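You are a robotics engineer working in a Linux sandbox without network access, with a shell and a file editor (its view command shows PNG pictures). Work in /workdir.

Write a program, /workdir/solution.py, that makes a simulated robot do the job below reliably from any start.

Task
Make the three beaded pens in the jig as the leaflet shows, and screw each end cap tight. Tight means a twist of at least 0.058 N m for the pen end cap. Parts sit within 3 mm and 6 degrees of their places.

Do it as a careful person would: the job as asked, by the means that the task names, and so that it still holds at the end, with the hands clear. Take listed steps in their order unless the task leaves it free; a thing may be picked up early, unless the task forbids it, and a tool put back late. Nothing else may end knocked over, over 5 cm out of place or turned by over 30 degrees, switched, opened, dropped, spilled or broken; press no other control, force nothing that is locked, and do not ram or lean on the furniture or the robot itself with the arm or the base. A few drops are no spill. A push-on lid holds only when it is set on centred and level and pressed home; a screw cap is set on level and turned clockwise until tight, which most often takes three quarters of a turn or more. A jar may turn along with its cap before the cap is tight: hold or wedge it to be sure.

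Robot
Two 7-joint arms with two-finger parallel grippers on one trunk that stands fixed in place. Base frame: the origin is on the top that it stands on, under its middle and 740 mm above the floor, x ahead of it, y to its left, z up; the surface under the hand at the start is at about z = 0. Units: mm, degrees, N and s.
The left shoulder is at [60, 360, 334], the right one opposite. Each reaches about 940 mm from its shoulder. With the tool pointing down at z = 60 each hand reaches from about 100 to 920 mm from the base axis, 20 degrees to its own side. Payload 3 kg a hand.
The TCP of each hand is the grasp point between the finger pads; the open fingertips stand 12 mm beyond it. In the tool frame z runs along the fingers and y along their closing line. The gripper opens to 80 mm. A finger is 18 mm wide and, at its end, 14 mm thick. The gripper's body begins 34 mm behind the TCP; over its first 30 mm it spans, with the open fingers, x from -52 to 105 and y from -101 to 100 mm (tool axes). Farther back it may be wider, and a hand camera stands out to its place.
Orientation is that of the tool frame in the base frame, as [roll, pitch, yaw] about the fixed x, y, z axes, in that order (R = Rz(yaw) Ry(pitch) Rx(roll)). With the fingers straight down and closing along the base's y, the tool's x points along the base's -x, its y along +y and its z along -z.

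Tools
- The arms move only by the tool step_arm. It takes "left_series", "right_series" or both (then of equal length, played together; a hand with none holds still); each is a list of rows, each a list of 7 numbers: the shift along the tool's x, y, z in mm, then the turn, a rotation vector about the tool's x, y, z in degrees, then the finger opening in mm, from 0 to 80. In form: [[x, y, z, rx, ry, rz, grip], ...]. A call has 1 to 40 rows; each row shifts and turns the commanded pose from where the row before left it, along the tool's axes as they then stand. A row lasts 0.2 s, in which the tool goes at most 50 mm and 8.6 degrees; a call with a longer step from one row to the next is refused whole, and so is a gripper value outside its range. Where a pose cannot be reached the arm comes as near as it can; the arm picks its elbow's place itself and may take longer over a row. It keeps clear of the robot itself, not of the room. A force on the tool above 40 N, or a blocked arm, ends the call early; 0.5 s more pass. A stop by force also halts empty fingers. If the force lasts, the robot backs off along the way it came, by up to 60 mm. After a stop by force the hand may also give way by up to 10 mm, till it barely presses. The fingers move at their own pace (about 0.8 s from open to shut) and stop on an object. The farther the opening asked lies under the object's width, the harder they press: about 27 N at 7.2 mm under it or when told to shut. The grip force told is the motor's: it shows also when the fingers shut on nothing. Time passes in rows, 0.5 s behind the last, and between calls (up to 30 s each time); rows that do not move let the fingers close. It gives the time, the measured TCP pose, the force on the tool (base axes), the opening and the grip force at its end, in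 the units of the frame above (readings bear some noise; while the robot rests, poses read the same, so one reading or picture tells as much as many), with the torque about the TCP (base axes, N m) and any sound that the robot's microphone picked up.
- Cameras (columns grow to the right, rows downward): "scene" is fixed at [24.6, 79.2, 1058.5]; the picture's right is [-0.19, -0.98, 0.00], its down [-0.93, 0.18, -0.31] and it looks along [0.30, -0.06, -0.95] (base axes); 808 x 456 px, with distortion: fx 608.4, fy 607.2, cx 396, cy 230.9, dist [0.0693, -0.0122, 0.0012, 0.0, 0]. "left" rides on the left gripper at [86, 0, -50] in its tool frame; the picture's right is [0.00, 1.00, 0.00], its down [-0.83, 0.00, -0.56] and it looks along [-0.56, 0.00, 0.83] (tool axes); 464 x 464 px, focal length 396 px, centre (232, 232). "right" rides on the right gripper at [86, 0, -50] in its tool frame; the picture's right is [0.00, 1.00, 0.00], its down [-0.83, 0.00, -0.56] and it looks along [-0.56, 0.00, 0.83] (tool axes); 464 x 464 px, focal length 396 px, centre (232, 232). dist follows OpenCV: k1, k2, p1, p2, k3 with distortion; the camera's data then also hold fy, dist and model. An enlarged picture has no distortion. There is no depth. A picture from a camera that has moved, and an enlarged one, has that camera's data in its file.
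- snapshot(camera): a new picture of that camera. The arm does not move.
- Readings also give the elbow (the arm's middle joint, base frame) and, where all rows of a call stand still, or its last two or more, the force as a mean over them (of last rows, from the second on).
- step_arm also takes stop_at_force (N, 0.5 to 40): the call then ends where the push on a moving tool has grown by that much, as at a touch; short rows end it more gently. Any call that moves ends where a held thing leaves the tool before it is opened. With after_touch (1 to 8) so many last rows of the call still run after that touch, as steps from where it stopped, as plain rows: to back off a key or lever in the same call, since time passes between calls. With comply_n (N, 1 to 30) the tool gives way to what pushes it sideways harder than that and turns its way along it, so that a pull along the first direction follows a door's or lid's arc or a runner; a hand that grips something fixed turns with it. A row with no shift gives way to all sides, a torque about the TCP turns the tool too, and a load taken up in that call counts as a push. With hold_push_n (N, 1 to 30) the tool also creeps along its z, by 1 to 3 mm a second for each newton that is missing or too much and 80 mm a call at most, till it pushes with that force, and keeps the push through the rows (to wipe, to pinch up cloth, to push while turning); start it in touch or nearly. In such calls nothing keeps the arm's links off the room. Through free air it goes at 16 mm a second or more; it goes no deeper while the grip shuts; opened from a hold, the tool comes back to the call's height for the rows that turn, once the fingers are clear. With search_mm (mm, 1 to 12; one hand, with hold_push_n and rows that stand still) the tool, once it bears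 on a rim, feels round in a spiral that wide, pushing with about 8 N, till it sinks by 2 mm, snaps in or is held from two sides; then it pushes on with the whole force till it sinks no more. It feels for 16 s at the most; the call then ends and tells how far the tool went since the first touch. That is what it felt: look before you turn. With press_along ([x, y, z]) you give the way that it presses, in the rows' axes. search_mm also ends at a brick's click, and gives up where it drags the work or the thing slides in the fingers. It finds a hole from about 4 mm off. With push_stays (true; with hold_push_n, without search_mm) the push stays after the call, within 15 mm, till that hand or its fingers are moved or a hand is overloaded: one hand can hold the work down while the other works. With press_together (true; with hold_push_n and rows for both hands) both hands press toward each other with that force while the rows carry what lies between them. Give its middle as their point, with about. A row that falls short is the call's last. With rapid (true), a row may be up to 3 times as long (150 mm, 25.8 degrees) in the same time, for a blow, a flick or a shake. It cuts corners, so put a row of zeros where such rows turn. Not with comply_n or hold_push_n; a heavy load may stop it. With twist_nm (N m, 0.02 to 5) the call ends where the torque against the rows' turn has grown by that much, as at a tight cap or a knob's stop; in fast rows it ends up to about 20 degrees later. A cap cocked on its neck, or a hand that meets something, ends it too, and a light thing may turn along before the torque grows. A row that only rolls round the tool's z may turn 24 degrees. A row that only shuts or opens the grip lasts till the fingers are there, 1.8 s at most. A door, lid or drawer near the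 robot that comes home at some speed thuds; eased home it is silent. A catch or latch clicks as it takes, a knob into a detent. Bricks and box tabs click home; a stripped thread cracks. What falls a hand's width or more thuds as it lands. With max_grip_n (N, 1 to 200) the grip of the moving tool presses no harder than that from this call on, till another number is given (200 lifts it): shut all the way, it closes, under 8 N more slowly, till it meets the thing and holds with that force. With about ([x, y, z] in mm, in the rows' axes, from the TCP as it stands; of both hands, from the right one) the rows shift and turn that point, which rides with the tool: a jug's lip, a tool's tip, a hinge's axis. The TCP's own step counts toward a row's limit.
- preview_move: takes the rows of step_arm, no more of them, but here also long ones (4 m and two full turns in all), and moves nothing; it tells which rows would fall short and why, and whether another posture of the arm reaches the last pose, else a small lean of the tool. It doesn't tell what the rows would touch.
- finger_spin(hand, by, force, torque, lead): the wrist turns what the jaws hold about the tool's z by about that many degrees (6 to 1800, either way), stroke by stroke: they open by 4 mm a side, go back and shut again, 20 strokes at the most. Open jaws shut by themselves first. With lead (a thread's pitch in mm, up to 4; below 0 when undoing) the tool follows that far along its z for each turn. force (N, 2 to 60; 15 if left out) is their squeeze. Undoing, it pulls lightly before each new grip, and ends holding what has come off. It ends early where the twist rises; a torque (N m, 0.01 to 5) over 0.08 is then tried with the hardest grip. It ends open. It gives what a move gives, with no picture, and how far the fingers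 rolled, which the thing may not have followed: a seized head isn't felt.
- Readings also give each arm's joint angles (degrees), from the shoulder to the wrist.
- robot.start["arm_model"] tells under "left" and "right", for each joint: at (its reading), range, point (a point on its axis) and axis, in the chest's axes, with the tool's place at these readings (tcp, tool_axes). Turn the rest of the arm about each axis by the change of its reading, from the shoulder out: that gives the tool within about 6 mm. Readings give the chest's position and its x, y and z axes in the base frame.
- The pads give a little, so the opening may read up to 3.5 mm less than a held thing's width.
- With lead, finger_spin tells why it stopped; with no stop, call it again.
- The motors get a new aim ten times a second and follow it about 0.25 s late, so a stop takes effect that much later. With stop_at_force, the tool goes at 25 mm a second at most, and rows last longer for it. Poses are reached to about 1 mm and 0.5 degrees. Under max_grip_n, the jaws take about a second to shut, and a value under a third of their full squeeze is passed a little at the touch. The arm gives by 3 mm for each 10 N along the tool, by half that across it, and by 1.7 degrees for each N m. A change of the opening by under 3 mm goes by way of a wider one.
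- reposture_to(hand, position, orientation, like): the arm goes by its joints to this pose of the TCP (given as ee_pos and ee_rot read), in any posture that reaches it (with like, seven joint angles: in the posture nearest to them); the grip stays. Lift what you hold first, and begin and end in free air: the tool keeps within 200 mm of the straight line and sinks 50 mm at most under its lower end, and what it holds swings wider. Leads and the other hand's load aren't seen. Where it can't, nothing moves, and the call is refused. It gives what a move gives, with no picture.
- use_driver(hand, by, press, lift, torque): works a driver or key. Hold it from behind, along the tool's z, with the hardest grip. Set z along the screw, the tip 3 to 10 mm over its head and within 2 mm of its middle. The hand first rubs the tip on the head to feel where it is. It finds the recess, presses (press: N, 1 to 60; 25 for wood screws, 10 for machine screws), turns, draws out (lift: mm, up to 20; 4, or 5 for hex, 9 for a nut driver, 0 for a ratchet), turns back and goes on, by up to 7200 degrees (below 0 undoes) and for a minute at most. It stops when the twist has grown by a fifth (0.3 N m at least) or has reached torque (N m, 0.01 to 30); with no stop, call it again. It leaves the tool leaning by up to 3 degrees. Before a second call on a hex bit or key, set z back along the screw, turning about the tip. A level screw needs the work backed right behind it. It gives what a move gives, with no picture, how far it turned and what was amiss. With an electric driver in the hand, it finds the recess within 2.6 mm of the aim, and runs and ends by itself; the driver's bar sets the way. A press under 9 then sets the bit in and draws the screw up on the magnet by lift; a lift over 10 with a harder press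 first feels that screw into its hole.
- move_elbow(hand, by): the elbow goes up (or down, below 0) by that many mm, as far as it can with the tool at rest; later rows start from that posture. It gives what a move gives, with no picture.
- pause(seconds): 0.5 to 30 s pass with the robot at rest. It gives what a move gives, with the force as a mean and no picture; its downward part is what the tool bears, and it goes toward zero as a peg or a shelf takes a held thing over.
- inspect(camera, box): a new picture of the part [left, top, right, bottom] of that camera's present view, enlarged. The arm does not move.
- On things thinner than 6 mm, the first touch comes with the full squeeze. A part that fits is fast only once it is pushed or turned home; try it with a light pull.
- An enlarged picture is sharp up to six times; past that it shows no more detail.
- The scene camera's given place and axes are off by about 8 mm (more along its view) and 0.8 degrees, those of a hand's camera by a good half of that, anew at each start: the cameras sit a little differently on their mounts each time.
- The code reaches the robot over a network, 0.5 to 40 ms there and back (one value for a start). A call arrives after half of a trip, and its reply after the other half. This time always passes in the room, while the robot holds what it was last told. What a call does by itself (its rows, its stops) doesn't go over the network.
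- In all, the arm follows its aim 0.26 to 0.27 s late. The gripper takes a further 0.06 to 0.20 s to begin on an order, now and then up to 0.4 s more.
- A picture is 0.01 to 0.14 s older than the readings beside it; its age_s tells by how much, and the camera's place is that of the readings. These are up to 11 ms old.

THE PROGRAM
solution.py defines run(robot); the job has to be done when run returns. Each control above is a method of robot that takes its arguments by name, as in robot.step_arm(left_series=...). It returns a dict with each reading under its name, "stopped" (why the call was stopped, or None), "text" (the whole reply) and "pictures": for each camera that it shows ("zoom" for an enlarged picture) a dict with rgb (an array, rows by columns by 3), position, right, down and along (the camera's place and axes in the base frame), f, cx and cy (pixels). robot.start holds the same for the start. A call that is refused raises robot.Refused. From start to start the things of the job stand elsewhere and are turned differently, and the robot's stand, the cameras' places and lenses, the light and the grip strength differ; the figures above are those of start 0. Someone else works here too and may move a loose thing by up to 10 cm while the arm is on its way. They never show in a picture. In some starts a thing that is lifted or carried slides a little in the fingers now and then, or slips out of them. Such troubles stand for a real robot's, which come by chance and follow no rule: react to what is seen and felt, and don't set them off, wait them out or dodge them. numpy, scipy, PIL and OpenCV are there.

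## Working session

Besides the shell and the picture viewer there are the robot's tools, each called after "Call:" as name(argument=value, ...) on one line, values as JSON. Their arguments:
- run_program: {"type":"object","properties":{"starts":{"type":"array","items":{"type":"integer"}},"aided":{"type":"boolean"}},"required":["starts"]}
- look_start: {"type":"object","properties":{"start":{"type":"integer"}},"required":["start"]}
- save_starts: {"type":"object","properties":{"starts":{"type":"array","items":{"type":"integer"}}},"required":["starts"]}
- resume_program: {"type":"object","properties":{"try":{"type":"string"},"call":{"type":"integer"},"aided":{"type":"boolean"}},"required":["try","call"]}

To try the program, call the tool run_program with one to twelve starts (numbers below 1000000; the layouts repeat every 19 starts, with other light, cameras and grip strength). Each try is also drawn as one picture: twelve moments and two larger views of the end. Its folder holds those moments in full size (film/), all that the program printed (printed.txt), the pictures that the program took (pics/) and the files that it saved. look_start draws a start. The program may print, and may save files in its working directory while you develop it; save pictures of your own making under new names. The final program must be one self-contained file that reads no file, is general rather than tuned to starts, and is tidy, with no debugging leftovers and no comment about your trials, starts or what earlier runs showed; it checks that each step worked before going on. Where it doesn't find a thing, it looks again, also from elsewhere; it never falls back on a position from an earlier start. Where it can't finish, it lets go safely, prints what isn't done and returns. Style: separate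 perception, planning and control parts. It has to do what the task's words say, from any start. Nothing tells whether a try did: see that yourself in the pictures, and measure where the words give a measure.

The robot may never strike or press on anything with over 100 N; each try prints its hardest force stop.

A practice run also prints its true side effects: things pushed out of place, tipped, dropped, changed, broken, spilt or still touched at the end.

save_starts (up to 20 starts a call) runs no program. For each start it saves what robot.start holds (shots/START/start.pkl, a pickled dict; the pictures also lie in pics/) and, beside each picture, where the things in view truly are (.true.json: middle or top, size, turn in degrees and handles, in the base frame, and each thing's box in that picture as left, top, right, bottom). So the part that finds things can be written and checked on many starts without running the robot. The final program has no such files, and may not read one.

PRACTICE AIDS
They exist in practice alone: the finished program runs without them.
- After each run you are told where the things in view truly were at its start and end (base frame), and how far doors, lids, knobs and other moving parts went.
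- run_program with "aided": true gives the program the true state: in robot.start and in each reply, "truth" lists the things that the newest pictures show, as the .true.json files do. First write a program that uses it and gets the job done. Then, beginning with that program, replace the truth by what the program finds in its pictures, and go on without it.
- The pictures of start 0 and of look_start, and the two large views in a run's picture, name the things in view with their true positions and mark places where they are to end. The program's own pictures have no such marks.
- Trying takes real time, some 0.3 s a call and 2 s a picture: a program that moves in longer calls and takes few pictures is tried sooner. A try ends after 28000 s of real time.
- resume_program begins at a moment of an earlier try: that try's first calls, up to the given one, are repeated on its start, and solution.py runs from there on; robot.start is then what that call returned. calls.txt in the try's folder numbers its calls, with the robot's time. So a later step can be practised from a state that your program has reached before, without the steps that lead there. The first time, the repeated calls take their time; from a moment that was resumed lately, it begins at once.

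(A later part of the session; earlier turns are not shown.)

```bash
cd /workdir && cat src/f_job.py
```

```text
# ======================================================================================
# The job
# ======================================================================================

LEAFLET_STEPS = (       # what each step adds to the pink, the teal and the black pen
    ((BARREL, "pink"), (BARREL, "teal"), (BARREL, "black")),
    ((ROUND, "green"), (ROUND, "orange"), (ROUND, "red")),
    ((DAISY, "white"), (WOODEN, "brown"), (LANTERN, "gold")),
    ((ROUND, "pink"), (ROUND, "blue"), (ROUND, "purple")),
    ((CAP, "chrome"), (CAP, "chrome"), (CAP, "chrome")))
GRIP_N, TOUCH_N = 22.0, 3.0


class Assembly:
    """Takes the parts to their pens, one by one, and checks each step."""

    def __init__(self, cell):
        self.cell, self.scene = cell, cell.scene

    def make_room(self, wanted):
        """Moves aside the parts that could not be gripped once the pens stand."""
        parts = {part: None for kind, colour in wanted for part in self.scene.candidates(kind, colour) if part.sure and kind is not BARREL}
        for part in shut_in(self.scene, [arm.kinematics for arm in self.cell.arms], parts):
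            try:
                seen = self.cell.examine(self.cell.arms_for(part.p)[0], part)
                if seen:
                    self.set_down(self.take(seen, None, []).arm)
            except Setback as setback:
                print(f"making room: {setback}")
                self.recover()

    def fit(self, pen, kind, colour):
        """Puts a pen's next part on. Returns whether that worked."""
        failed = []
        for _ in range(12):
            try:
                if self.fell_on(pen, kind):
                    return True
                part = self.cell.find(kind, colour, pen)
                if not part:
                    return False
                grasp = self.take(part, pen, failed)
                if grasp.direct:
                    self.mount(grasp.arm, pen)
                    return True
                self.set_down(grasp.arm)
            except Setback as setback:
                print(f"{colour} {kind.name}: {setback}")
                self.recover()
        return False

    def fell_on(self, pen, kind):
        """Whether a part that was lost over its pen has come to sit on it."""
        lost_at = self.cell.lost_at
        if kind is BARREL or lost_at is None or np.linalg.norm((lost_at - pen.barrel.p)[:2]) > 30:
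            return False
        arm = self.cell.arms_for(lost_at)[0]
        self.cell.measure_pen(arm, pen)
        if not self.is_seated(arm, pen, kind, spun([np.eye(3)], np.arange(0.0, kind.period or 1.0, 6.0))):
            return False
        self.cell.lost_at = None
        pen.stack.append(kind)
        return True

    def recover(self):
        """Leaves both hands empty and clear."""
        for arm in self.cell.arms:
            try:
                if arm.load:
                    arm.rise(max(0.0, 200.0 - arm.p[2]))
                    self.set_down(arm)
            except Setback:
                pass
            if arm.opening == 0:
                self.cell.lost_at = arm.p
                arm.release(max(arm.width, arm.gripped_width) + FINGER_PLAY)
            arm.play([arm.aim.raised(min(dz, max(0.0, 200.0 - arm.p[2]))) for dz in range(10, 200, 20)])

    def approach(self, part, pen, failed):
        """Brings an open hand over a part, for a grasp that has not failed before. Returns the grasp."""
        options = (option for option in self.cell.grasps(part, pen) if not any(option.pose.near(pose) for pose in failed[-3:]))
        for grasp in distinct(options, 25):
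            if self.cell.travel(grasp.arm, grasp.pose.raised(clear_height(part)), grasp.opening, then=[grasp.pose]):
                return grasp
        failed.clear()
        raise Setback("no way to grip it was found")

    def take(self, part, pen, failed):
        """Picks a part up, and notes the grasp if that fails. Returns the grasp."""
        grasp = self.approach(part, pen, failed)
        failed.append(grasp.pose)
        self.pick(grasp, part)
        failed.pop()
        return grasp

    def pick(self, grasp, part):
        arm, clear = grasp.arm, clear_height(part)
        arm.settle(grasp.pose.raised(clear))
        now = measure_again(part, arm.close_view(*part.ends, reach=16.0))
        if now.support < 0.25:
            raise Setback("it is no longer where it was seen")
        pose = grasp.pose.shifted((now.tip - part.tip if part.kind is BARREL else now.p - part.p) * [1, 1, 0])
        arm.settle(pose.raised(clear))
        if not arm.feel(-clear * UP, 5.0, 4.0) and arm.p[2] > pose.p[2] + 2.5:
            raise Setback("the fingers met something")
        arm.grip(GRIP_N)
        if not -3.5 < arm.width - grasp.width < 2.5 or arm.width < 1.0:
            arm.release(grasp.opening)
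            raise Setback("the fingers did not get it")
        load = grasp.load.carried(pose.p, pose.R).seen_from(arm.p, arm.R)
        for lift in (7.0, clear - 7.0):
            arm.rise(lift, 8.0)
            if arm.burden() > 0.6:
                arm.feel((pose.p[2] - arm.p[2]) * UP, 5.0, 2.0)
                arm.release(grasp.opening)
                raise Setback("it sticks to its board")
        self.scene.parts.remove(part)
        arm.load = arm.gripped = replace(load, p=load.p * [1, 0, 1])
        if self.check_load(arm) > 18 and part.sunk:
            arm.feel(-clear * UP, TOUCH_N, 2.0)
            arm.release(grasp.opening)
            self.scene.parts.append(part)
            raise Setback("it slid in the fingers")

    @staticmethod
    def check_load(arm):
        """Looks at how the part lies in the fingers. Returns how far its ends have moved."""
        before = arm.load
        arm.load = measure_load(arm.gripped, arm.close_view(*before.carried(arm.p, arm.R).ends, reach=16.0))
        return np.linalg.norm(arm.load.ends - before.ends, axis=1).max()

    def set_down(self, arm):
        opening = arm.width + FINGER_PLAY
        spot = next((option for option in distinct(set_downs(self.scene, arm.kinematics, arm.load, opening, arm.p), 12)
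                     if self.cell.travel(arm, option.pose.raised(20), then=[option.pose])), None)
        if not spot:
            raise Setback("no place to set it down was found")
        arm.feel(-20.5 * UP, TOUCH_N, 2.0)
        self.scene.parts.append(replace(arm.load.carried(arm.p, arm.R), support=0.6))
        arm.release(opening)
        arm.rise(40)

    def mount(self, arm, pen):
        """Puts the held part on its rod, or a barrel in its socket, and lets go."""
        kind, opening = arm.load.kind, arm.width + FINGER_PLAY
        for roll in (0, 20, 20, 20):
            if kind is BARREL:
                arm.gripped = replace(arm.gripped, R=arm.gripped.R @ turn(roll * UP))
                mouth, way = self.cell.measure_mouth(arm, pen), UP
            else:
                self.cell.measure_pen(arm, pen)
                mouth, way = pen.barrel.tip, pen.barrel.axis
            self.check_load(arm)
            goal = self.hover(arm, pen, mouth, opening)
            if self.enter(arm, goal, mouth, way):
                break
        else:
            raise Setback("it would not go on")
        if kind is CAP and goal.tilt == 0:
            arm.roll_about(arm.load.p, max(-100.0, arm.kinematics.middle_yaw(arm.p) - 140 - arm.aim.yaw))
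        placed = arm.load.carried(arm.p, arm.R)
        arm.release(opening)
        arm.rise(max(PLATE_TOP + 2 * BARREL_HALF + 25 - arm.p[2], 20.0), 12.0)
        if kind is BARREL:
            self.cell.measure_pen(arm, pen)
        elif not self.is_seated(arm, pen, kind, spun([placed.R], (-12, -6, 0, 6, 12) if kind.period else (0,))):
            self.cell.lost_at = pen.barrel.p
            raise Setback("it is not seen on its pen")
        pen.stack.append(kind)

    def hover(self, arm, pen, mouth, opening):
        """Brings the held part above the mouth, by more than it may slide on the way. Returns the pose at which to let go."""
        above = 40.0 if arm.load.kind is BARREL else 14.0
        for _ in range(3):
            goal = next((option.pose for option in distinct(placings(self.scene, arm.kinematics, arm.load, opening, pen, arm.aim.yaw), 12)
                         if self.cell.travel(arm, entering(arm.load, option.pose, mouth).raised(above), then=[option.pose])), None)
            if not goal:
                raise Setback("as it is held, it cannot be put on")
            if self.check_load(arm) < 1.5:
                break
        return goal

    def enter(self, arm, goal, mouth, way):
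        """Feels the part in, trying round about if it meets the rim. Returns whether it went home."""
        kind, start = arm.load.kind, entering(arm.load, goal, mouth)
        travel = (start.p[2] - goal.p[2]) / way[2]
        for aside in [np.zeros(3), *circle(2.2 if kind is BARREL else 1.2, 0.0, 6)[:-1]]:
            arm.move([start.shifted(aside).raised(3)], row_mm=4.0)
            arm.settle(start.shifted(aside).raised(3), 0.2)
            if arm.feel(-min(10.0, travel + 6) * way, TOUCH_N, 1.0):
                arm.feel(-(max(travel - 7, 0) + (3 if kind in (BARREL, CAP) else 0)) * way, TOUCH_N + 1, 3.0)
            if arm.p[2] < goal.p[2] + (2.2 if kind is CAP else 4.0):
                return True
            arm.move([arm.aim.at_height(start.p[2] + 3)], row_mm=4.0)
        return False

    def is_seated(self, arm, pen, kind, turns):
        fit = self.cell.measure_seat(arm, pen, kind, None, turns, 12.0)
        return fit and abs(fit.p[2]) < (5.0 if kind is CAP else 3.0)


class Finishing:
    """Works on a pen in its socket: sets its beads square and screws its cap tight."""
    SEAT_NM, PROOF_NM = 0.05, 0.072     # the twists at which a cap has come down, and to which it is then brought
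    CAP_HOLD, BARREL_PLAY = BARREL_HALF + 8.5, 8.0

    def __init__(self, cell, pen):
        self.cell, self.pen = cell, pen
        self.arm = min(cell.arms, key=lambda arm: abs(arm.kinematics.radius(pen.barrel.p) - 490) + 100 * (arm.p[2] > 400))
        self.middle_yaw = self.arm.kinematics.middle_yaw(pen.barrel.p)

    def hold(self, rise, yaw, width):
        """Brings the open fingers round the pen, so far above its barrel's middle."""
        arm = self.arm
        if arm.swivelled:
            self.cell.park(arm)
        self.cell.measure_pen(arm, self.pen)
        pose, above = (Pose(self.pen.barrel.p + height * self.pen.barrel.axis, yaw) for height in (rise, self.CAP_HOLD + 25))
        if not self.cell.travel(arm, above, width + 9.0, then=[pose]):
            raise Setback("the pen cannot be reached")
        arm.settle(above)
        if not arm.feel(pose.p - above.p, 5.0, 4.0) and arm.p[2] > pose.p[2] + 2.5:
            raise Setback("the fingers met something")
        arm.settle(pose)

    def hold_cap(self, yaw):
        self.hold(self.CAP_HOLD, self.middle_yaw + yaw, 2 * CAP.radius)

    def leave(self):
        self.arm.release(self.arm.width + 9.0 * (self.arm.opening == 0))
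        self.arm.rise(self.pen.barrel.p[2] + self.CAP_HOLD + 35 - self.arm.p[2])

    def skew(self):
        """How far the pen's bead that is not round, if it has one, is turned against the jig."""
        for index, kind in enumerate(self.pen.stack):
            fit = kind.flats and self.cell.measure_seat(self.arm, self.pen, kind, index, spun([np.eye(3)], np.arange(0.0, kind.period, 5.0)), 2.0)
            if fit:
                return wrap(bearing(fit.R[:, 0]) - bearing(self.cell.scene.jig.R[:, 0]), kind.period)
        return None

    def true_bead(self):
        """Turns the top bead, which is not round, in line with the jig if it is not."""
        kind = self.pen.stack[-1]
        for _ in range(3):
            skew = self.skew()
            if skew is None or abs(skew) < 6:
                return
            end = self.middle_yaw - skew / 2
            end += wrap(bearing(self.cell.scene.jig.R[:, 0]) + kind.flats[-1] - 90 - end, kind.period)
            self.hold(self.pen.seat(kind, -1) + 10.5, end + skew, 2 * kind.radius)
            self.arm.grip(10.0)
            self.arm.roll_about(np.zeros(3), -skew)
            self.leave()

    def spin_down(self):
        """Spins the cap a turn at a time, with the fingers kept off the bead below it. Returns whether the twist rose."""
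        self.hold_cap(120.0)
        height = self.arm.p[2]
        for _ in range(9):
            if self.arm.spin(300, 20.0, self.SEAT_NM, 0.7):
                return True
            self.arm.settle(self.arm.aim.at_height(height), 0.2)
        return False

    def screw_down(self):
        """Runs the cap down its thread, and backs it off again if it binds too high."""
        seated = self.spin_down()
        self.leave()
        self.cell.measure_pen(self.arm, self.pen)
        fit = self.cell.measure_seat(self.arm, self.pen, CAP, None, [np.eye(3)], 12.0)
        if not fit:
            self.pen.stack.remove(CAP)
            self.cell.lost_at = self.pen.barrel.p
            raise Dropped("it is no longer on its pen")
        if seated and fit.p[2] > 1.6:
            self.hold_cap(-120.0)
            self.arm.spin(-200, 20.0, 0.08, -0.7)
            self.leave()
        if not seated or fit.p[2] > 1.6:
            raise Setback("it does not run down its thread")

    def prove(self):
        """Twists the cap in strokes too short for the barrel to turn over in its socket, till two have met the twist."""
        arm, met = self.arm, 0
        self.hold_cap(70.0)
        for _ in range(7):
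            arm.grip(200.0)
            met += arm.wrench(22.0, self.PROOF_NM)
            arm.roll_about(np.zeros(3), 6.0)
            if met == 2:
                return
            arm.release(2 * CAP.radius + 9.0)
        raise Setback("it does not take the twist")

    def true_up(self, skew):
        """Turns the gripped pen to the end of its play in the socket, then back till barrel and bead are equally
        near their places, and stands it upright. The skew is the bead's at that end."""
        arm, barrel = self.arm, self.pen.barrel
        arm.wrench(16.0, 0.02)
        against_barrel = 0.0 if skew is None else np.clip(skew + self.BARREL_PLAY, -10.0, 10.0)
        arm.roll_about(np.zeros(3), self.BARREL_PLAY + 0.5 - against_barrel / 2)
        arm.settle(replace(arm.aim, p=barrel.p - (BARREL_HALF - barrel.sunk / 2) * barrel.axis).at_height(arm.p[2]))
        self.leave()
        self.cell.measure_pen(arm, self.pen)
        if self.pen.barrel.lean > 3.0 or self.pen.barrel.p[2] > PLATE_TOP + BARREL_HALF + 2:
            raise Setback("the pen does not stand straight in its socket")


def straighten(assembly, pen):
    try:
        Finishing(assembly.cell, pen).true_bead()
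    except Setback as setback:
        print(f"the {pen.colour} pen's {pen.stack[-1].name}: {setback}")
        assembly.recover()


def tighten(assembly, pen):
    """Finishes a capped pen. Returns whether its cap is tight."""
    tight, skew = False, None
    for _ in range(4):
        finishing = Finishing(assembly.cell, pen)
        try:
            if CAP not in pen.stack and not assembly.fit(pen, CAP, "chrome"):
                break
            if not tight:
                finishing.screw_down()
                skew = finishing.skew()
            finishing.prove()
            tight = True
            finishing.true_up(skew)
            break
        except Setback as setback:
            print(f"the {pen.colour} pen's cap: {setback}")
            assembly.recover()
    return tight


def run(robot):
    cell = Cell(robot)
    assembly, undone = Assembly(cell), []
    try:
        cell.survey()
        for arm in cell.arms[::-1]:
            cell.calibrate_near(arm)
        assembly.make_room(sum(LEAFLET_STEPS, ()))
        pens = sorted(cell.scene.pens, key=lambda pen: BARREL.colours.index(pen.colour))
        for count, step in enumerate(LEAFLET_STEPS):
            for pen, (kind, colour) in zip(pens, step):
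                if len(pen.stack) < count or not assembly.fit(pen, kind, colour):
                    undone.append(f"the {colour} {kind.name} is not on the {pen.colour} pen")
                elif kind.flats:
                    straighten(assembly, pen)
                elif kind is CAP and not tighten(assembly, pen):
                    undone.append(f"the {pen.colour} pen's cap is not proved tight")
    except Setback as setback:
        undone.append(f"the pens are not finished, as {setback}")
        assembly.recover()
    for arm in cell.arms:
        cell.park(arm)
    print("Not done: " + "; ".join(undone) if undone else "The three pens are made and their caps are tight.")
```

```bash
cd /workdir && cat src/b1_camera.py src/b2_fit.py src/b3_shapes.py
```

```text
# ======================================================================================
# Perception: cameras
# ======================================================================================

class Camera:
    """A hand camera: how far it sits off its nominal mount (shift and turn, own axes), how
    well that is known, and how far its arm's frame lies off the common one."""

    def __init__(self):
        self.error, self.doubt, self.arm_offset = np.zeros(6), 9.0, np.zeros(3)


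class View:
    """One picture together with the poses of its camera and of the tool that bears it."""

    def __init__(self, picture, camera, opening):
        self.rgb, self.camera, self.opening = np.asarray(picture["rgb"], np.uint8), camera, opening
        self.f, self.centre = float(picture["f"]), np.array([picture["cx"], picture["cy"]]) - 0.5
        u, _, vt = np.linalg.svd(np.column_stack([picture["right"], picture["down"], picture["along"]]))
        self.nominal = np.array(picture["position"], float), u @ vt
        self.place()

    def place(self):
        position, axes = self.nominal
        self.eye = position + self.camera.arm_offset + axes @ self.camera.error[:3]
        self.axes = axes @ turn(self.camera.error[3:])
        self.tool_R = axes @ CAMERA_AXES.T
        self.tool_p = position + self.camera.arm_offset - self.tool_R @ CAMERA_AT

    def depth(self, points):
        return (np.asarray(points, float) - self.eye) @ self.axes[:, 2]

    def project(self, points):
        local = (np.asarray(points, float) - self.eye) @ self.axes
        return self.centre + self.f * local[..., :2] / np.maximum(local[..., 2:], 1.0)

    def rays(self, pixels):
        flat = (np.asarray(pixels, float) - self.centre) / self.f
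        return unit(np.concatenate([flat, np.ones_like(flat[..., :1])], -1) @ self.axes.T)

    def on_level(self, pixels, z):
        rays = self.rays(pixels)
        return self.eye + rays * ((z - self.eye[2]) / np.minimum(rays[..., 2:], -1e-3))

    def shows(self, points):
        """Whether these points lie in the picture with no finger before them."""
        pixels, doubt = self.project(points), self.camera.doubt
        inside = ((pixels >= 2) & (pixels <= np.array(self.rgb.shape[1::-1]) - 3)).all(-1)
        eye, ray = (self.eye - self.tool_p) @ self.tool_R, (points - self.eye) @ self.tool_R
        inward, onward = np.maximum(-ray[..., 0], 1e-6), np.maximum(ray[..., 2], 1e-6)
        enter = (eye[0] - 9.0 - doubt) / inward
        leave = np.minimum(np.minimum((eye[0] + 11.0) / inward, (12.0 + doubt - eye[2]) / onward), 1.0)
        return inside & ((leave < enter) | (np.abs(eye[1] + leave * ray[..., 1]) < self.opening / 2 - doubt))


def match_features(views):
    """Pairs of views with the pixels at which both show the same spots."""
    sift, found = cv2.SIFT_create(900, contrastThreshold=0.015, enable_precise_upscale=True), []
    for view in views:
        rows, columns = np.indices(view.rgb.shape[:2])
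        mask = view.shows(view.eye + 400 * view.rays(np.dstack([columns, rows]))).astype(np.uint8)
        points, descriptors = sift.detectAndCompute(cv2.cvtColor(view.rgb, cv2.COLOR_RGB2GRAY), mask)
        found.append((np.array([point.pt for point in points]), descriptors))
    pairs = []
    for i, (points_i, descriptors_i) in enumerate(found):
        for j, (points_j, descriptors_j) in enumerate(found[:i]):
            if min(len(points_i), len(points_j)) < 8 or np.linalg.norm(views[i].eye - views[j].eye) < 40:
                continue
            good = np.array([(a.queryIdx, a.trainIdx) for a, b in cv2.BFMatcher().knnMatch(descriptors_i, descriptors_j, k=2)
                             if a.distance < 0.75 * b.distance])
            if len(good) >= 6:
                pairs.append((views[i], views[j], points_i[good[:, 0]], points_j[good[:, 1]]))
    return pairs


def epipolar_errors(a, b, pixels_a, pixels_b):
    base, rays_b = unit(b.eye - a.eye), b.rays(pixels_b)
    normal_a, normal_b = cross(base, a.rays(pixels_a)), cross(base, rays_b)
    return a.f * (normal_a * rays_b).sum(1) / np.sqrt((normal_a ** 2 + normal_b ** 2).sum(1))


def triangulate(a, b, pixels_a, pixels_b):
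    rays_a, rays_b = a.rays(pixels_a), b.rays(pixels_b)
    across = cross(rays_a, rays_b)
    reach = (cross(b.eye - a.eye, rays_b) * across).sum(1) / np.maximum((across ** 2).sum(1), 1e-9)
    return a.eye + rays_a * reach[:, None]


def calibrate(cameras, views):
    """Finds the two cameras' errors from spots seen in several views. Returns those spots."""
    pairs = match_features(views)
    spread = np.array(2 * [12.0, 12.0, 12.0, 1.0, 1.0, 1.0] + 3 * [0.7])

    def errors(x):
        for camera, error, sign in zip(cameras, (x[:6], x[6:12]), (0.5, -0.5)):
            camera.error, camera.arm_offset = error, sign * x[12:]
        for view in views:
            view.place()
        return [epipolar_errors(*pair) for pair in pairs]

    x = np.zeros(15)
    for scale in (5.0, 2.0, 0.8, 0.4, 0.25):
        kept = [np.abs(error) < 4 * scale for error in errors(x)]
        pairs = [(a, b, pa[keep], pb[keep]) for (a, b, pa, pb), keep in zip(pairs, kept) if keep.sum() >= 5]
        x = optimize.least_squares(lambda x: np.concatenate([*errors(x), 0.25 * x / spread]), x,
                                   loss="soft_l1", f_scale=scale, max_nfev=4).x
    errors(x)
    for camera in cameras:
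        camera.doubt = 3.0
    return np.vstack([np.zeros((0, 3))] + [triangulate(*pair) for pair in pairs])


def calibrate_near(camera, sightings, middle):
    """Refines a camera's error from close views of known places, given as (view, place,
    pixel). The places may be turned together about their middle. Returns whether they agree."""
    start, spread = np.concatenate([camera.error, camera.arm_offset, [0.0]]), np.array([3, 3, 3, 0.5, 0.5, 0.5, 2, 2, 2, 1])

    def errors(x):
        camera.error, camera.arm_offset, R = x[:6], x[6:9], turn(x[9] * UP)
        for view, _, _ in sightings:
            view.place()
        return np.concatenate([(view.project(middle + R @ (place - middle)) - pixel) * view.depth(place) / view.f
                               for view, place, pixel in sightings] + [0.15 * (x - start) / spread])

    x = optimize.least_squares(errors, start, loss="soft_l1", f_scale=0.2).x
    agree = np.abs(errors(x)).mean() < 0.6
    errors(x if agree else start)
    camera.doubt = 0.8 if agree else camera.doubt
    return agree


def stitch(whole, quarters):
    """One fine picture from the enlarged quarters of a picture, evened out to its brightness."""
    rows = np.asarray(whole["rgb"]).shape[0] // 2
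    evened = []
    for (i, j), quarter in zip(product((0, 1), repeat=2), quarters):
        wanted = np.asarray(whole["rgb"])[i * rows:(i + 1) * rows, j * rows:(j + 1) * rows].mean((0, 1))
        rgb = np.asarray(quarter["rgb"], np.float32)
        evened.append(np.clip(rgb * wanted / np.maximum(rgb.mean((0, 1)), 1.0), 0, 255).astype(np.uint8))
    return {**quarters[0], "rgb": np.vstack([np.hstack(evened[:2]), np.hstack(evened[2:])])}


# ======================================================================================
# Perception: fitting the edges of a known shape to pictures
# ======================================================================================

@dataclass
class Lines:
    """Edge samples: places, directions, the normals of the two faces that meet there, and
    the weight of a sample when it is an outline (one face seen) or a crease (both seen)."""
    at: np.ndarray
    along: np.ndarray
    face_a: np.ndarray
    face_b: np.ndarray
    outline: np.ndarray
    crease: np.ndarray

    @staticmethod
    def through(corners, face_a, face_b, outline, crease, step=1.0):
        """Samples a chain of corners; the normals are given once or for each link."""
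        corners = np.asarray(corners, float)
        links = np.diff(corners, axis=0)
        lengths = np.linalg.norm(links, axis=1)
        marks = np.concatenate([[0.0], np.cumsum(lengths)])
        count = max(1, round(marks[-1] / step))
        spots = (np.arange(count) + 0.5) * marks[-1] / count
        i = np.searchsorted(marks, spots) - 1
        faces = [np.broadcast_to(unit(face), links.shape)[i] for face in (face_a, face_b)]
        weights = [np.full(count, weight * marks[-1] / count) for weight in (outline, crease)]
        return Lines(corners[i] + unit(links[i]) * (spots - marks[i])[:, None], unit(links[i]), *faces, *weights)

    @staticmethod
    def join(parts):
        return Lines(*(np.concatenate([getattr(part, name) for part in parts]) for name in Lines.__annotations__))


class Shape:
    """A rigid shape: convex bodies give outlines, lines give all other edges."""

    def __init__(self, bodies=(), lines=(), hides=None):
        self.bodies, self.lines, self.hides = bodies, Lines.join(lines) if lines else None, hides
        self.points = np.vstack([*bodies, *([self.lines.at] if lines else [])])

    def about(self, point):
        """The same shape with its origin at a point of it."""
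        hides = self.hides and (lambda at, sight: self.hides(at + point, sight))
        return Shape([body - point for body in self.bodies], [replace(self.lines, at=self.lines.at - point)], hides)

    def edges(self, eye):
        """Places, directions and weights of the edges seen from the eye (own frame)."""
        found = [self.outline_of(body, eye) for body in self.bodies]
        if self.lines:
            lines, sight = self.lines, unit(eye - self.lines.at)
            a, b = (lines.face_a * sight).sum(1), (lines.face_b * sight).sum(1)
            weight = np.where(np.minimum(a, b) > 0.06, lines.crease, np.where(a * b < 0, lines.outline, 0.0))
            weight = weight * np.linalg.norm(cross(lines.along, sight), axis=1)
            found.append((lines.at[weight > 0], lines.along[weight > 0], weight[weight > 0]))
        at, along, weight = (np.concatenate(column) for column in zip(*found))
        if self.hides:
            seen = ~self.hides(at, unit(eye - at))
            at, along, weight = at[seen], along[seen], weight[seen]
        return at, along, weight

    @staticmethod
    def outline_of(body, eye, step=1.0):
        sight = unit(body.mean(0) - eye)
        side = unit(cross(sight, [0.6, 0.64, 0.48]))
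        flat = (body - eye) @ np.column_stack([side, cross(sight, side)]) / ((body - eye) @ sight)[:, None]
        flat *= np.linalg.norm(body.mean(0) - eye)
        loop = cv2.convexHull(flat.astype(np.float32), returnPoints=False)[:, 0]
        loop = np.append(loop, loop[0])
        marks = np.concatenate([[0.0], np.cumsum(np.linalg.norm(np.diff(flat[loop], axis=0), axis=1))])
        spots = np.arange(0.5 * step, marks[-1], step)
        i = np.searchsorted(marks, spots) - 1
        links = body[loop[i + 1]] - body[loop[i]]
        share = (spots - marks[i]) / (marks[i + 1] - marks[i])
        return body[loop[i]] + links * share[:, None], unit(links), np.full(len(spots), step)


def sample(image, pixels, border=cv2.BORDER_CONSTANT):
    pixels = np.asarray(pixels, np.float32)
    flat = pixels.reshape(-1, pixels.shape[-2], 2) if pixels.ndim > 2 else pixels[None]
    values = cv2.remap(image, flat, None, cv2.INTER_LINEAR, borderMode=border)
    return values.reshape(pixels.shape[:-1] + image.shape[2:])


def sharp_gradients(rgb, blur=1.0, shown=None):
    """Colour gradients without the soft ones of shadows and wood grain, scaled so that 1
    is what just stands out from the picture's own grain."""
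    tone = np.sqrt(rgb.astype(np.float32) + 12.0)
    band = cv2.GaussianBlur(tone, (0, 0), blur) - cv2.GaussianBlur(tone, (0, 0), 2.6 * blur)
    gx, gy = (cv2.Scharr(band, cv2.CV_32F, dx, 1 - dx, scale=blur / 32) for dx in (1, 0))
    sizes = np.sqrt((gx ** 2 + gy ** 2).sum(2))
    floor = max(3.5 * np.percentile(sizes[::3, ::3] if shown is None or not shown.any() else sizes[shown], 35), 0.02)
    return gx / floor, gy / floor


def edge_field(gx, gy, faint=2.0):
    """Complex picture: its size tells how clearly an edge is there (0 to 1), its angle is
    twice that of the edge's normal."""
    xx, yy, xy = (gx * gx).sum(2), (gy * gy).sum(2), (gx * gy).sum(2)
    return (xx - yy + 2j * xy) / (xx + yy + faint ** 2)


class Patch:
    """The part of a view round a place, made ready for edge fitting."""
    FINEST_MM = 0.11

    def __init__(self, view, place, reach):
        self.view = view
        mm_per_px, size = max(view.depth(place), 50.0) / view.f, np.array(view.rgb.shape[1::-1])
        low = np.clip(np.floor(view.project(place) - 1.25 * reach / mm_per_px), 0, size - 24).astype(int)
        high = np.clip(np.ceil(view.project(place) + 1.25 * reach / mm_per_px), low + 24, size).astype(int)
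        crop = view.rgb[low[1]:high[1], low[0]:high[0]]
        self.zoom = min(1.0, mm_per_px / self.FINEST_MM)
        self.rgb = cv2.resize(crop, None, fx=self.zoom, fy=self.zoom, interpolation=cv2.INTER_AREA)
        self.low, self.mm_per_px = low, mm_per_px / self.zoom
        self.gx, self.gy = sharp_gradients(self.rgb)

    def project(self, points):
        return (self.view.project(points) - self.low + 0.5) * self.zoom - 0.5

    def edges_of(self, shape, p, R):
        """The shape's visible edges: places in space, pixels, normals, weights."""
        at, along, weight = shape.edges(R.T @ (self.view.eye - p))
        at, along = p + at @ R.T, along @ R.T
        shown = self.view.shows(at)
        at, along, weight = at[shown], along[shown], weight[shown]
        pixels = self.project(at)
        tangent = unit(self.project(at + 0.1 * along) - pixels)
        return at, pixels, np.column_stack([-tangent[:, 1], tangent[:, 0]]), weight

    def nearest_edges(self, pixels, normals, reach_mm):
        """For each sample the offset (mm) along its normal to the likeliest edge of the
        same direction, and how clear that edge is (0 to 1)."""
        reach = max(reach_mm / self.mm_per_px, 1.0)
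        steps = np.arange(-np.ceil(2 * reach), np.ceil(2 * reach) + 0.1, 0.5 if reach < 3 else 1.0)
        spots = pixels[:, None] + steps[:, None] * normals[:, None]
        gx, gy = sample(self.gx, spots), sample(self.gy, spots)
        across = ((gx * normals[:, None, :1] + gy * normals[:, None, 1:]) ** 2).sum(2)
        total = (gx ** 2 + gy ** 2).sum(2) + 1e-9
        size = np.sqrt(across)
        before, here, after = size[:, :-2], size[:, 1:-1], size[:, 2:]
        around = ndimage.maximum_filter1d(size, int(7 / (steps[1] - steps[0])) | 1, axis=1)[:, 1:-1]
        clear = ((across / total) ** 4 * across / (across + 2.0))[:, 1:-1] * np.minimum(1.0, (here / (0.6 * around + 1e-9)) ** 2)
        clear = clear * ((here >= before) & (here >= after))
        offset = steps[1:-1] + 0.5 * (steps[1] - steps[0]) * (after - before) / np.maximum(2 * here - before - after, 1e-6)
        worth = clear * np.exp(-0.5 * np.minimum(offset / reach, 9.0) ** 2)
        rows, best = np.arange(len(pixels)), worth.argmax(1)
        return np.where(worth[rows, best] > 0, offset[rows, best], 0.0) * self.mm_per_px, worth[rows, best]


@dataclass
class Fit:
    p: np.ndarray
    R: np.ndarray
    support: float = 0.0        # share of the shape's edges that the pictures show
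    evidence: float = 0.0       # length of shown edges less that of missing ones


def refine(shape, patches, p, R, spread=(5, 5, 5, 30, 30, 30), frame=np.eye(3), reaches=(1.0, 0.7, 0.5, 0.35, 0.25, 0.2)):
    """Moves the shape onto the pictures' edges. The spread (shifts and turns about the
    frame's axes) tells how far it may be from the pose given."""
    stiffness = 1.0 / np.square(np.maximum(spread, 1e-3))
    moved = np.zeros(6)
    for reach in reaches:
        normal, right = np.diag(stiffness), -stiffness * moved
        for patch in patches:
            at, pixels, normals, weight = patch.edges_of(shape, p, R)
            if len(at):
                offset, worth = patch.nearest_edges(pixels, normals, reach)
                view = patch.view
                flat = (view.project(at) - view.centre) / view.f
                pull = np.column_stack([normals, -(normals * flat).sum(1)]) @ view.axes.T
                pull *= (view.f * patch.zoom * patch.mm_per_px / view.depth(at))[:, None]
                slope = np.hstack([pull @ frame, np.radians(cross(at - p, pull)) @ frame])
                trust = weight * worth / 0.3 ** 2
                normal, right = normal + slope.T @ (slope * trust[:, None]), right + slope.T @ (trust * offset)
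        step = np.linalg.solve(normal, right)
        moved += step
        p, R = p + frame @ step[:3], turn(frame @ step[3:]) @ R
    return judge(shape, patches, p, R)


def judge(shape, patches, p, R, reach=0.22):
    shown = total = 0.0
    for patch in patches:
        _, pixels, normals, weight = patch.edges_of(shape, p, R)
        if len(weight):
            shown += weight @ patch.nearest_edges(pixels, normals, reach)[1]
            total += weight.sum()
    return Fit(p, R, shown / max(total, 1e-6), (shown - 0.35 * total) / len(patches))


def best_fit(shape, patches, starts, **how):
    return max((refine(shape, patches, p, R, **how) for p, R in starts), key=lambda fit: fit.evidence)


def search(shape, patches, p, turns, shifts, keep):
    """Tries each of the turns at each of the shifts from p. Returns the best poses."""
    scores = np.zeros((len(turns), len(shifts)))
    for patch in patches:
        shrink = min(1.0, patch.mm_per_px / 0.45)
        field_ = edge_field(patch.gx, patch.gy)
        coarse = cv2.resize(np.dstack([field_.real, field_.imag]).astype(np.float32), None, fx=shrink, fy=shrink,
                            interpolation=cv2.INTER_AREA)
        coarse = cv2.GaussianBlur(coarse, (0, 0), 0.9) * max(1.0, 0.6 / shrink)
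        moves = np.round((patch.project(p + shifts) - patch.project(p)) * shrink).astype(int)
        pad = np.abs(moves).max() + 1
        padded = np.pad(coarse[..., 0] + 1j * coarse[..., 1], pad).astype(np.complex64)
        moves, which = np.unique(moves @ [1, padded.shape[1]], return_inverse=True)
        for k, R in enumerate(turns):
            _, pixels, normals, weight = patch.edges_of(shape, p, R)
            cells = np.clip(np.round((pixels + 0.5) * shrink - 0.5).astype(int), 0, np.array(coarse.shape[1::-1]) - 1) + pad
            wanted = (weight * (normals[:, 0] - 1j * normals[:, 1]) ** 2).astype(np.complex64)
            found = np.einsum("i,ij", wanted, padded.ravel()[(cells @ [1, padded.shape[1]])[:, None] + moves])
            scores[k] += (found.real - 0.2 * weight.sum())[which]
    return [(p + shifts[scores[k].argmax()], turns[k]) for k in np.argsort(-scores.max(1))[:keep]]


def shift_grid(reach, step, heights):
    across = np.arange(-reach, reach + 1e-6, step)
    return np.array(np.meshgrid(across, across, heights)).reshape(3, -1).T


# ======================================================================================
# Perception: the shapes of the things
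# ======================================================================================

BOARD_TOP, HOLDER_TOP, PLATE_TOP, SOCKET_TOP = 8.0, 38.0, 12.0, 48.0
LEAFLET_HALF, LEAFLET_TOP, LEAFLET_SLOPE = 210.0, 265.0, 1.732
BARREL_HALF, COLLAR_TOP, BODY_BELOW = 69.0, 11.0, 26.0                          # from a barrel's middle
SOCKETS_AT = np.array([[u, 8.0, SOCKET_TOP] for u in (-60.0, 0.0, 60.0)])       # in the jig's frame
LABELS_AT = np.array([[u, -27.0, PLATE_TOP] for u in (-60.0, 0.0, 60.0)])
HOLDERS_AT = np.array([[45.0, v, BOARD_TOP] for v in (-60.0, 0.0, 60.0)])       # in the barrel board's frame
PEGS_AT = np.array([[u, v, BOARD_TOP] for u in (-60.0, 0.0, 60.0) for v in (-84.0, -28.0, 28.0, 84.0)])


def circle(radius, z, sides=24, start=0.0):
    angles = np.radians(start + 360.0 * np.arange(sides + 1) / sides)
    return np.column_stack([radius * np.cos(angles), radius * np.sin(angles), np.full(sides + 1, float(z))])


def turned_body(profile, sides=32):
    return np.vstack([circle(radius, z, sides)[:-1] for radius, z in profile])


def ring(radius, z, slope_a, slope_b, crease, outline=0.0, sides=24):
    """A circular edge between two faces whose normals rise by the slopes given."""
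    outward = circle(1.0, 0.0, sides, 180.0 / sides)[:-1]
    faces = [outward * np.cos(np.radians(slope)) + UP * np.sin(np.radians(slope)) for slope in (slope_a, slope_b)]
    return Lines.through(circle(radius, z, sides), *faces, outline, crease)


def ridges(low, high, sides, crease, outline=0.0):
    """The lengthwise edges of a faceted body between two (radius, z) levels."""
    slope = np.arctan2(low[0] - high[0], high[1] - low[1])
    faces = circle(np.cos(slope), np.sin(slope), sides, -180.0 / sides)
    return [Lines.through([a, b], faces[i], faces[i + 1], outline, crease)
            for i, (a, b) in enumerate(zip(circle(*low, sides)[:-1], circle(*high, sides)[:-1]))]


def round_bead_shape():
    profile = [(8.25 * np.cos(a), 8.25 * np.sin(a)) for a in np.radians(np.linspace(-64, 64, 17))]
    holes = [ring(radius, end * z, end * 90, end * 90, weight)
             for end in (-1, 1) for radius, z, weight in ((2.3, 6.0, 0.8), (3.4, 7.6, 0.8))]
    return Shape([turned_body(profile)], holes)


def wooden_bead_shape():
    profile = [(9.0 - 2.0 * (z / 11) ** 2, z) for z in np.linspace(-11, 11, 9)]
    ends = [edge for end in (-1, 1) for edge in (ring(7.0, end * 11, end * 90, end * 20, 1.0),
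                                                 ring(3.35, end * 11, end * 90, end * 90, 1.5))]
    return Shape([turned_body(profile)], ends)


def lantern_shape():
    band, tip = (10.45, 4.05), (5.25, 10.8)
    lines = ridges((band[0], -band[1]), band, 8, 0.5) + ridges(band, tip, 8, 0.5)
    lines += ridges((tip[0], -tip[1]), (band[0], -band[1]), 8, 0.5)
    for end in (-1, 1):
        lines += [ring(band[0], end * band[1], 0, end * 37, 0.5, sides=8), ring(tip[0], end * tip[1], end * 37, end * 90, 1.0, sides=8),
                  ring(3.2, end * tip[1], end * 90, end * 90, 1.0, sides=8)]
    return Shape([turned_body([(radius, end * z) for end in (-1, 1) for radius, z in (band, tip)], 8)], lines)


def cap_shape():
    profile = [(6.35, -7.5), (6.35, 3.7), (3.95, 6.5), (1.6, 7.2), (0.1, 7.4)]
    return Shape([turned_body(profile)], [ring(6.35, 3.7, 0, 45, 1.0), ring(6.35, 1.0, 0, 0, 0.6), ring(3.95, 6.5, 45, 72, 0.8),
                                          ring(6.35, -7.5, 0, -90, 1.0), ring(3.0, -7.5, -90, -90, 1.0)])


def daisy_shape():
    """The hole runs along z and the faces look along y."""
    half = 4.8

    def petal_radius(angle):
        return 9.05 + 2.3 * np.abs(np.cos(4 * angle))

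    def hides(at, sight):
        x, y, z = np.moveaxis(at[:, None] + sight[:, None] * np.array([1.5, 3.0, 5.0, 8.0])[:, None], 2, 0)
        return ((np.abs(y) < half - 0.2) & (np.hypot(x, z) < petal_radius(np.arctan2(z, x)) - 0.5)).any(1)

    angles = np.radians(np.linspace(0, 360, 97))
    rim = petal_radius(angles)[:, None] * np.column_stack([np.cos(angles), 0 * angles, np.sin(angles)])
    rim[:, 2] = np.clip(rim[:, 2], -11, 11)
    face = np.array([0.0, 1.0, 0.0])
    sides = unit(cross(face, np.diff(rim, axis=0)))
    lines = [Lines.through([corner - half * face, corner + half * face], sides[i - 1], sides[i], *((0.0, 0.3) if i % 12 == 6 else (1.0, 0.0)))
             for i, corner in enumerate(rim[:-1])]
    for end in (-1, 1):
        lines += [Lines.through(rim + end * half * face, end * face, sides, 1.0, 0.45),
                  Lines.through(circle(3.7, end * half)[:, [0, 2, 1]], end * face, end * face, 0.0, 0.8),
                  ring(2.2, end * 10.75, end * 90, end * 90, 2.5)]
    return Shape(lines=lines, hides=hides)


def barrel_shape(sunk=0.0, beaded=0.0):
    """About its middle; a corner points along x. It may stand in a hole that deep and carry
    beads that high."""
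    def hides(at, sight):
        rises = np.array([[0.0], [0.15], [0.3], [0.5], [0.75], [1.0]]) * (COLLAR_TOP + beaded - at[:, 2])
        ahead = at + sight * (rises / np.maximum(sight[:, 2], 0.05))[..., None]
        within = np.hypot(ahead[..., 0], ahead[..., 1]) < 9.0
        return (within & (ahead[..., 2] >= COLLAR_TOP) & (rises > 0)).any(0)

    foot, shoulder = (6.35, max(sunk - BARREL_HALF, -55.0)), (6.35, 6.1)
    bodies = [turned_body([(1.5, COLLAR_TOP + 2), (1.5, BARREL_HALF - 1.1), (0.7, BARREL_HALF)], 16),
              turned_body([(5.77, 6.1), (5.77, 9.7), (4.9, COLLAR_TOP)])]
    lines = [*ridges(foot, shoulder, 6, 0.5, 1.0), ring(*shoulder, 0, 90, 1.0, sides=6),
             ring(4.9, COLLAR_TOP, 40, 90, 0.7), ring(0.7, BARREL_HALF, 55, 90, 2.0, sides=12)]
    if not sunk:
        bodies.append(turned_body([(3.6, -60.5), (0.7, -BARREL_HALF)], 16))
        lines += [ring(*foot, 0, -30, 0.5, 1.5, sides=6), ring(4.0, -60.0, -20, -60, 0.0, 1.5)]
    return Shape(bodies, lines, hides if beaded else None)


def directions(step, lowest):
    """Frames whose z axes cover the sphere from straight up down to the given tilt."""
    frames = []
    for tilt in np.arange(0.0, lowest + 1, step):
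        span = 180.0 if tilt == lowest == 90 else 360.0
        count = max(1, round(span * np.sin(np.radians(tilt)) / step))
        frames += [turn(tilt * heading(yaw)) for yaw in np.arange(count) * span / count]
    return frames


def spun(frames, angles):
    return [frame @ turn(angle * UP) for frame in frames for angle in angles]


def daisy_turns(step, rolls):
    """Standing on its petals, leaning or flat; turned by half a petal or more about its face's middle."""
    ways = [(0, step, rolls), (30, 2 * step, rolls[:2]), (60, 2 * step, rolls[:2]), (90, 180, np.arange(0, rolls[-1] + 12, 11.25))]
    return [turn(yaw * UP) @ turn([lean, 0, 0]) @ turn([0, roll, 0])
            for lean, every, some in ways for yaw in range(0, 360 if lean % 90 else 180, every) for roll in some]


def rectangle(half_x, half_y, z, centre=(0.0, 0.0)):
    return np.array([[centre[0] + sx * half_x, centre[1] + sy * half_y, z] for sx, sy in ((1, -1), (1, 1), (-1, 1), (-1, -1), (1, -1))])


def slab(half_x, half_y, top):
    outward = circle(1.0, 0.0, 4)[:-1]
    return Lines.through(rectangle(half_x, half_y, top), UP, outward, 1.0, 0.7, step=3.0)


def printed(corners):
    return Lines.through(corners, UP, UP, 0.0, 1.0, step=3.0)


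def board_shape(half_x, half_y):
    return Shape(lines=[slab(half_x, half_y, BOARD_TOP), printed(rectangle(half_x - 8, half_y - 8, BOARD_TOP))])


def socket_shape():
    """About the middle of its mouth; a corner points along x."""
    low, high = (11.8, PLATE_TOP - SOCKET_TOP), (11.8, 0.0)
    return Shape(lines=[*ridges(low, high, 6, 0.4, 1.0), ring(*high, 0, 90, 1.0, 1.0, sides=6), ring(*low, 0, -90, 0.0, 0.4, sides=6)])


def jig_shape():
    return Shape(lines=[slab(95.0, 42.5, PLATE_TOP)] + [printed(rectangle(18.0, 8.0, PLATE_TOP, at[:2])) for at in LABELS_AT])


def leaflet_shape():
    """About the middle of the foot of its face, which leans back along x."""
    top = np.array([LEAFLET_TOP / LEAFLET_SLOPE, 0.0, LEAFLET_TOP])
    side, face = np.array([0.0, 1.0, 0.0]), [-LEAFLET_SLOPE, 0.0, 1.0]
    paper = [top - LEAFLET_HALF * side, -LEAFLET_HALF * side, LEAFLET_HALF * side, top + LEAFLET_HALF * side]
    frames = [[y * side + 0.04 * top, y * side + 0.85 * top] for y in (10.0 - LEAFLET_HALF, LEAFLET_HALF - 10.0)]
    return Shape(lines=[Lines.through(corners, face, face, 0.0, 1.0, step=3.0) for corners in [paper, *frames]])
```

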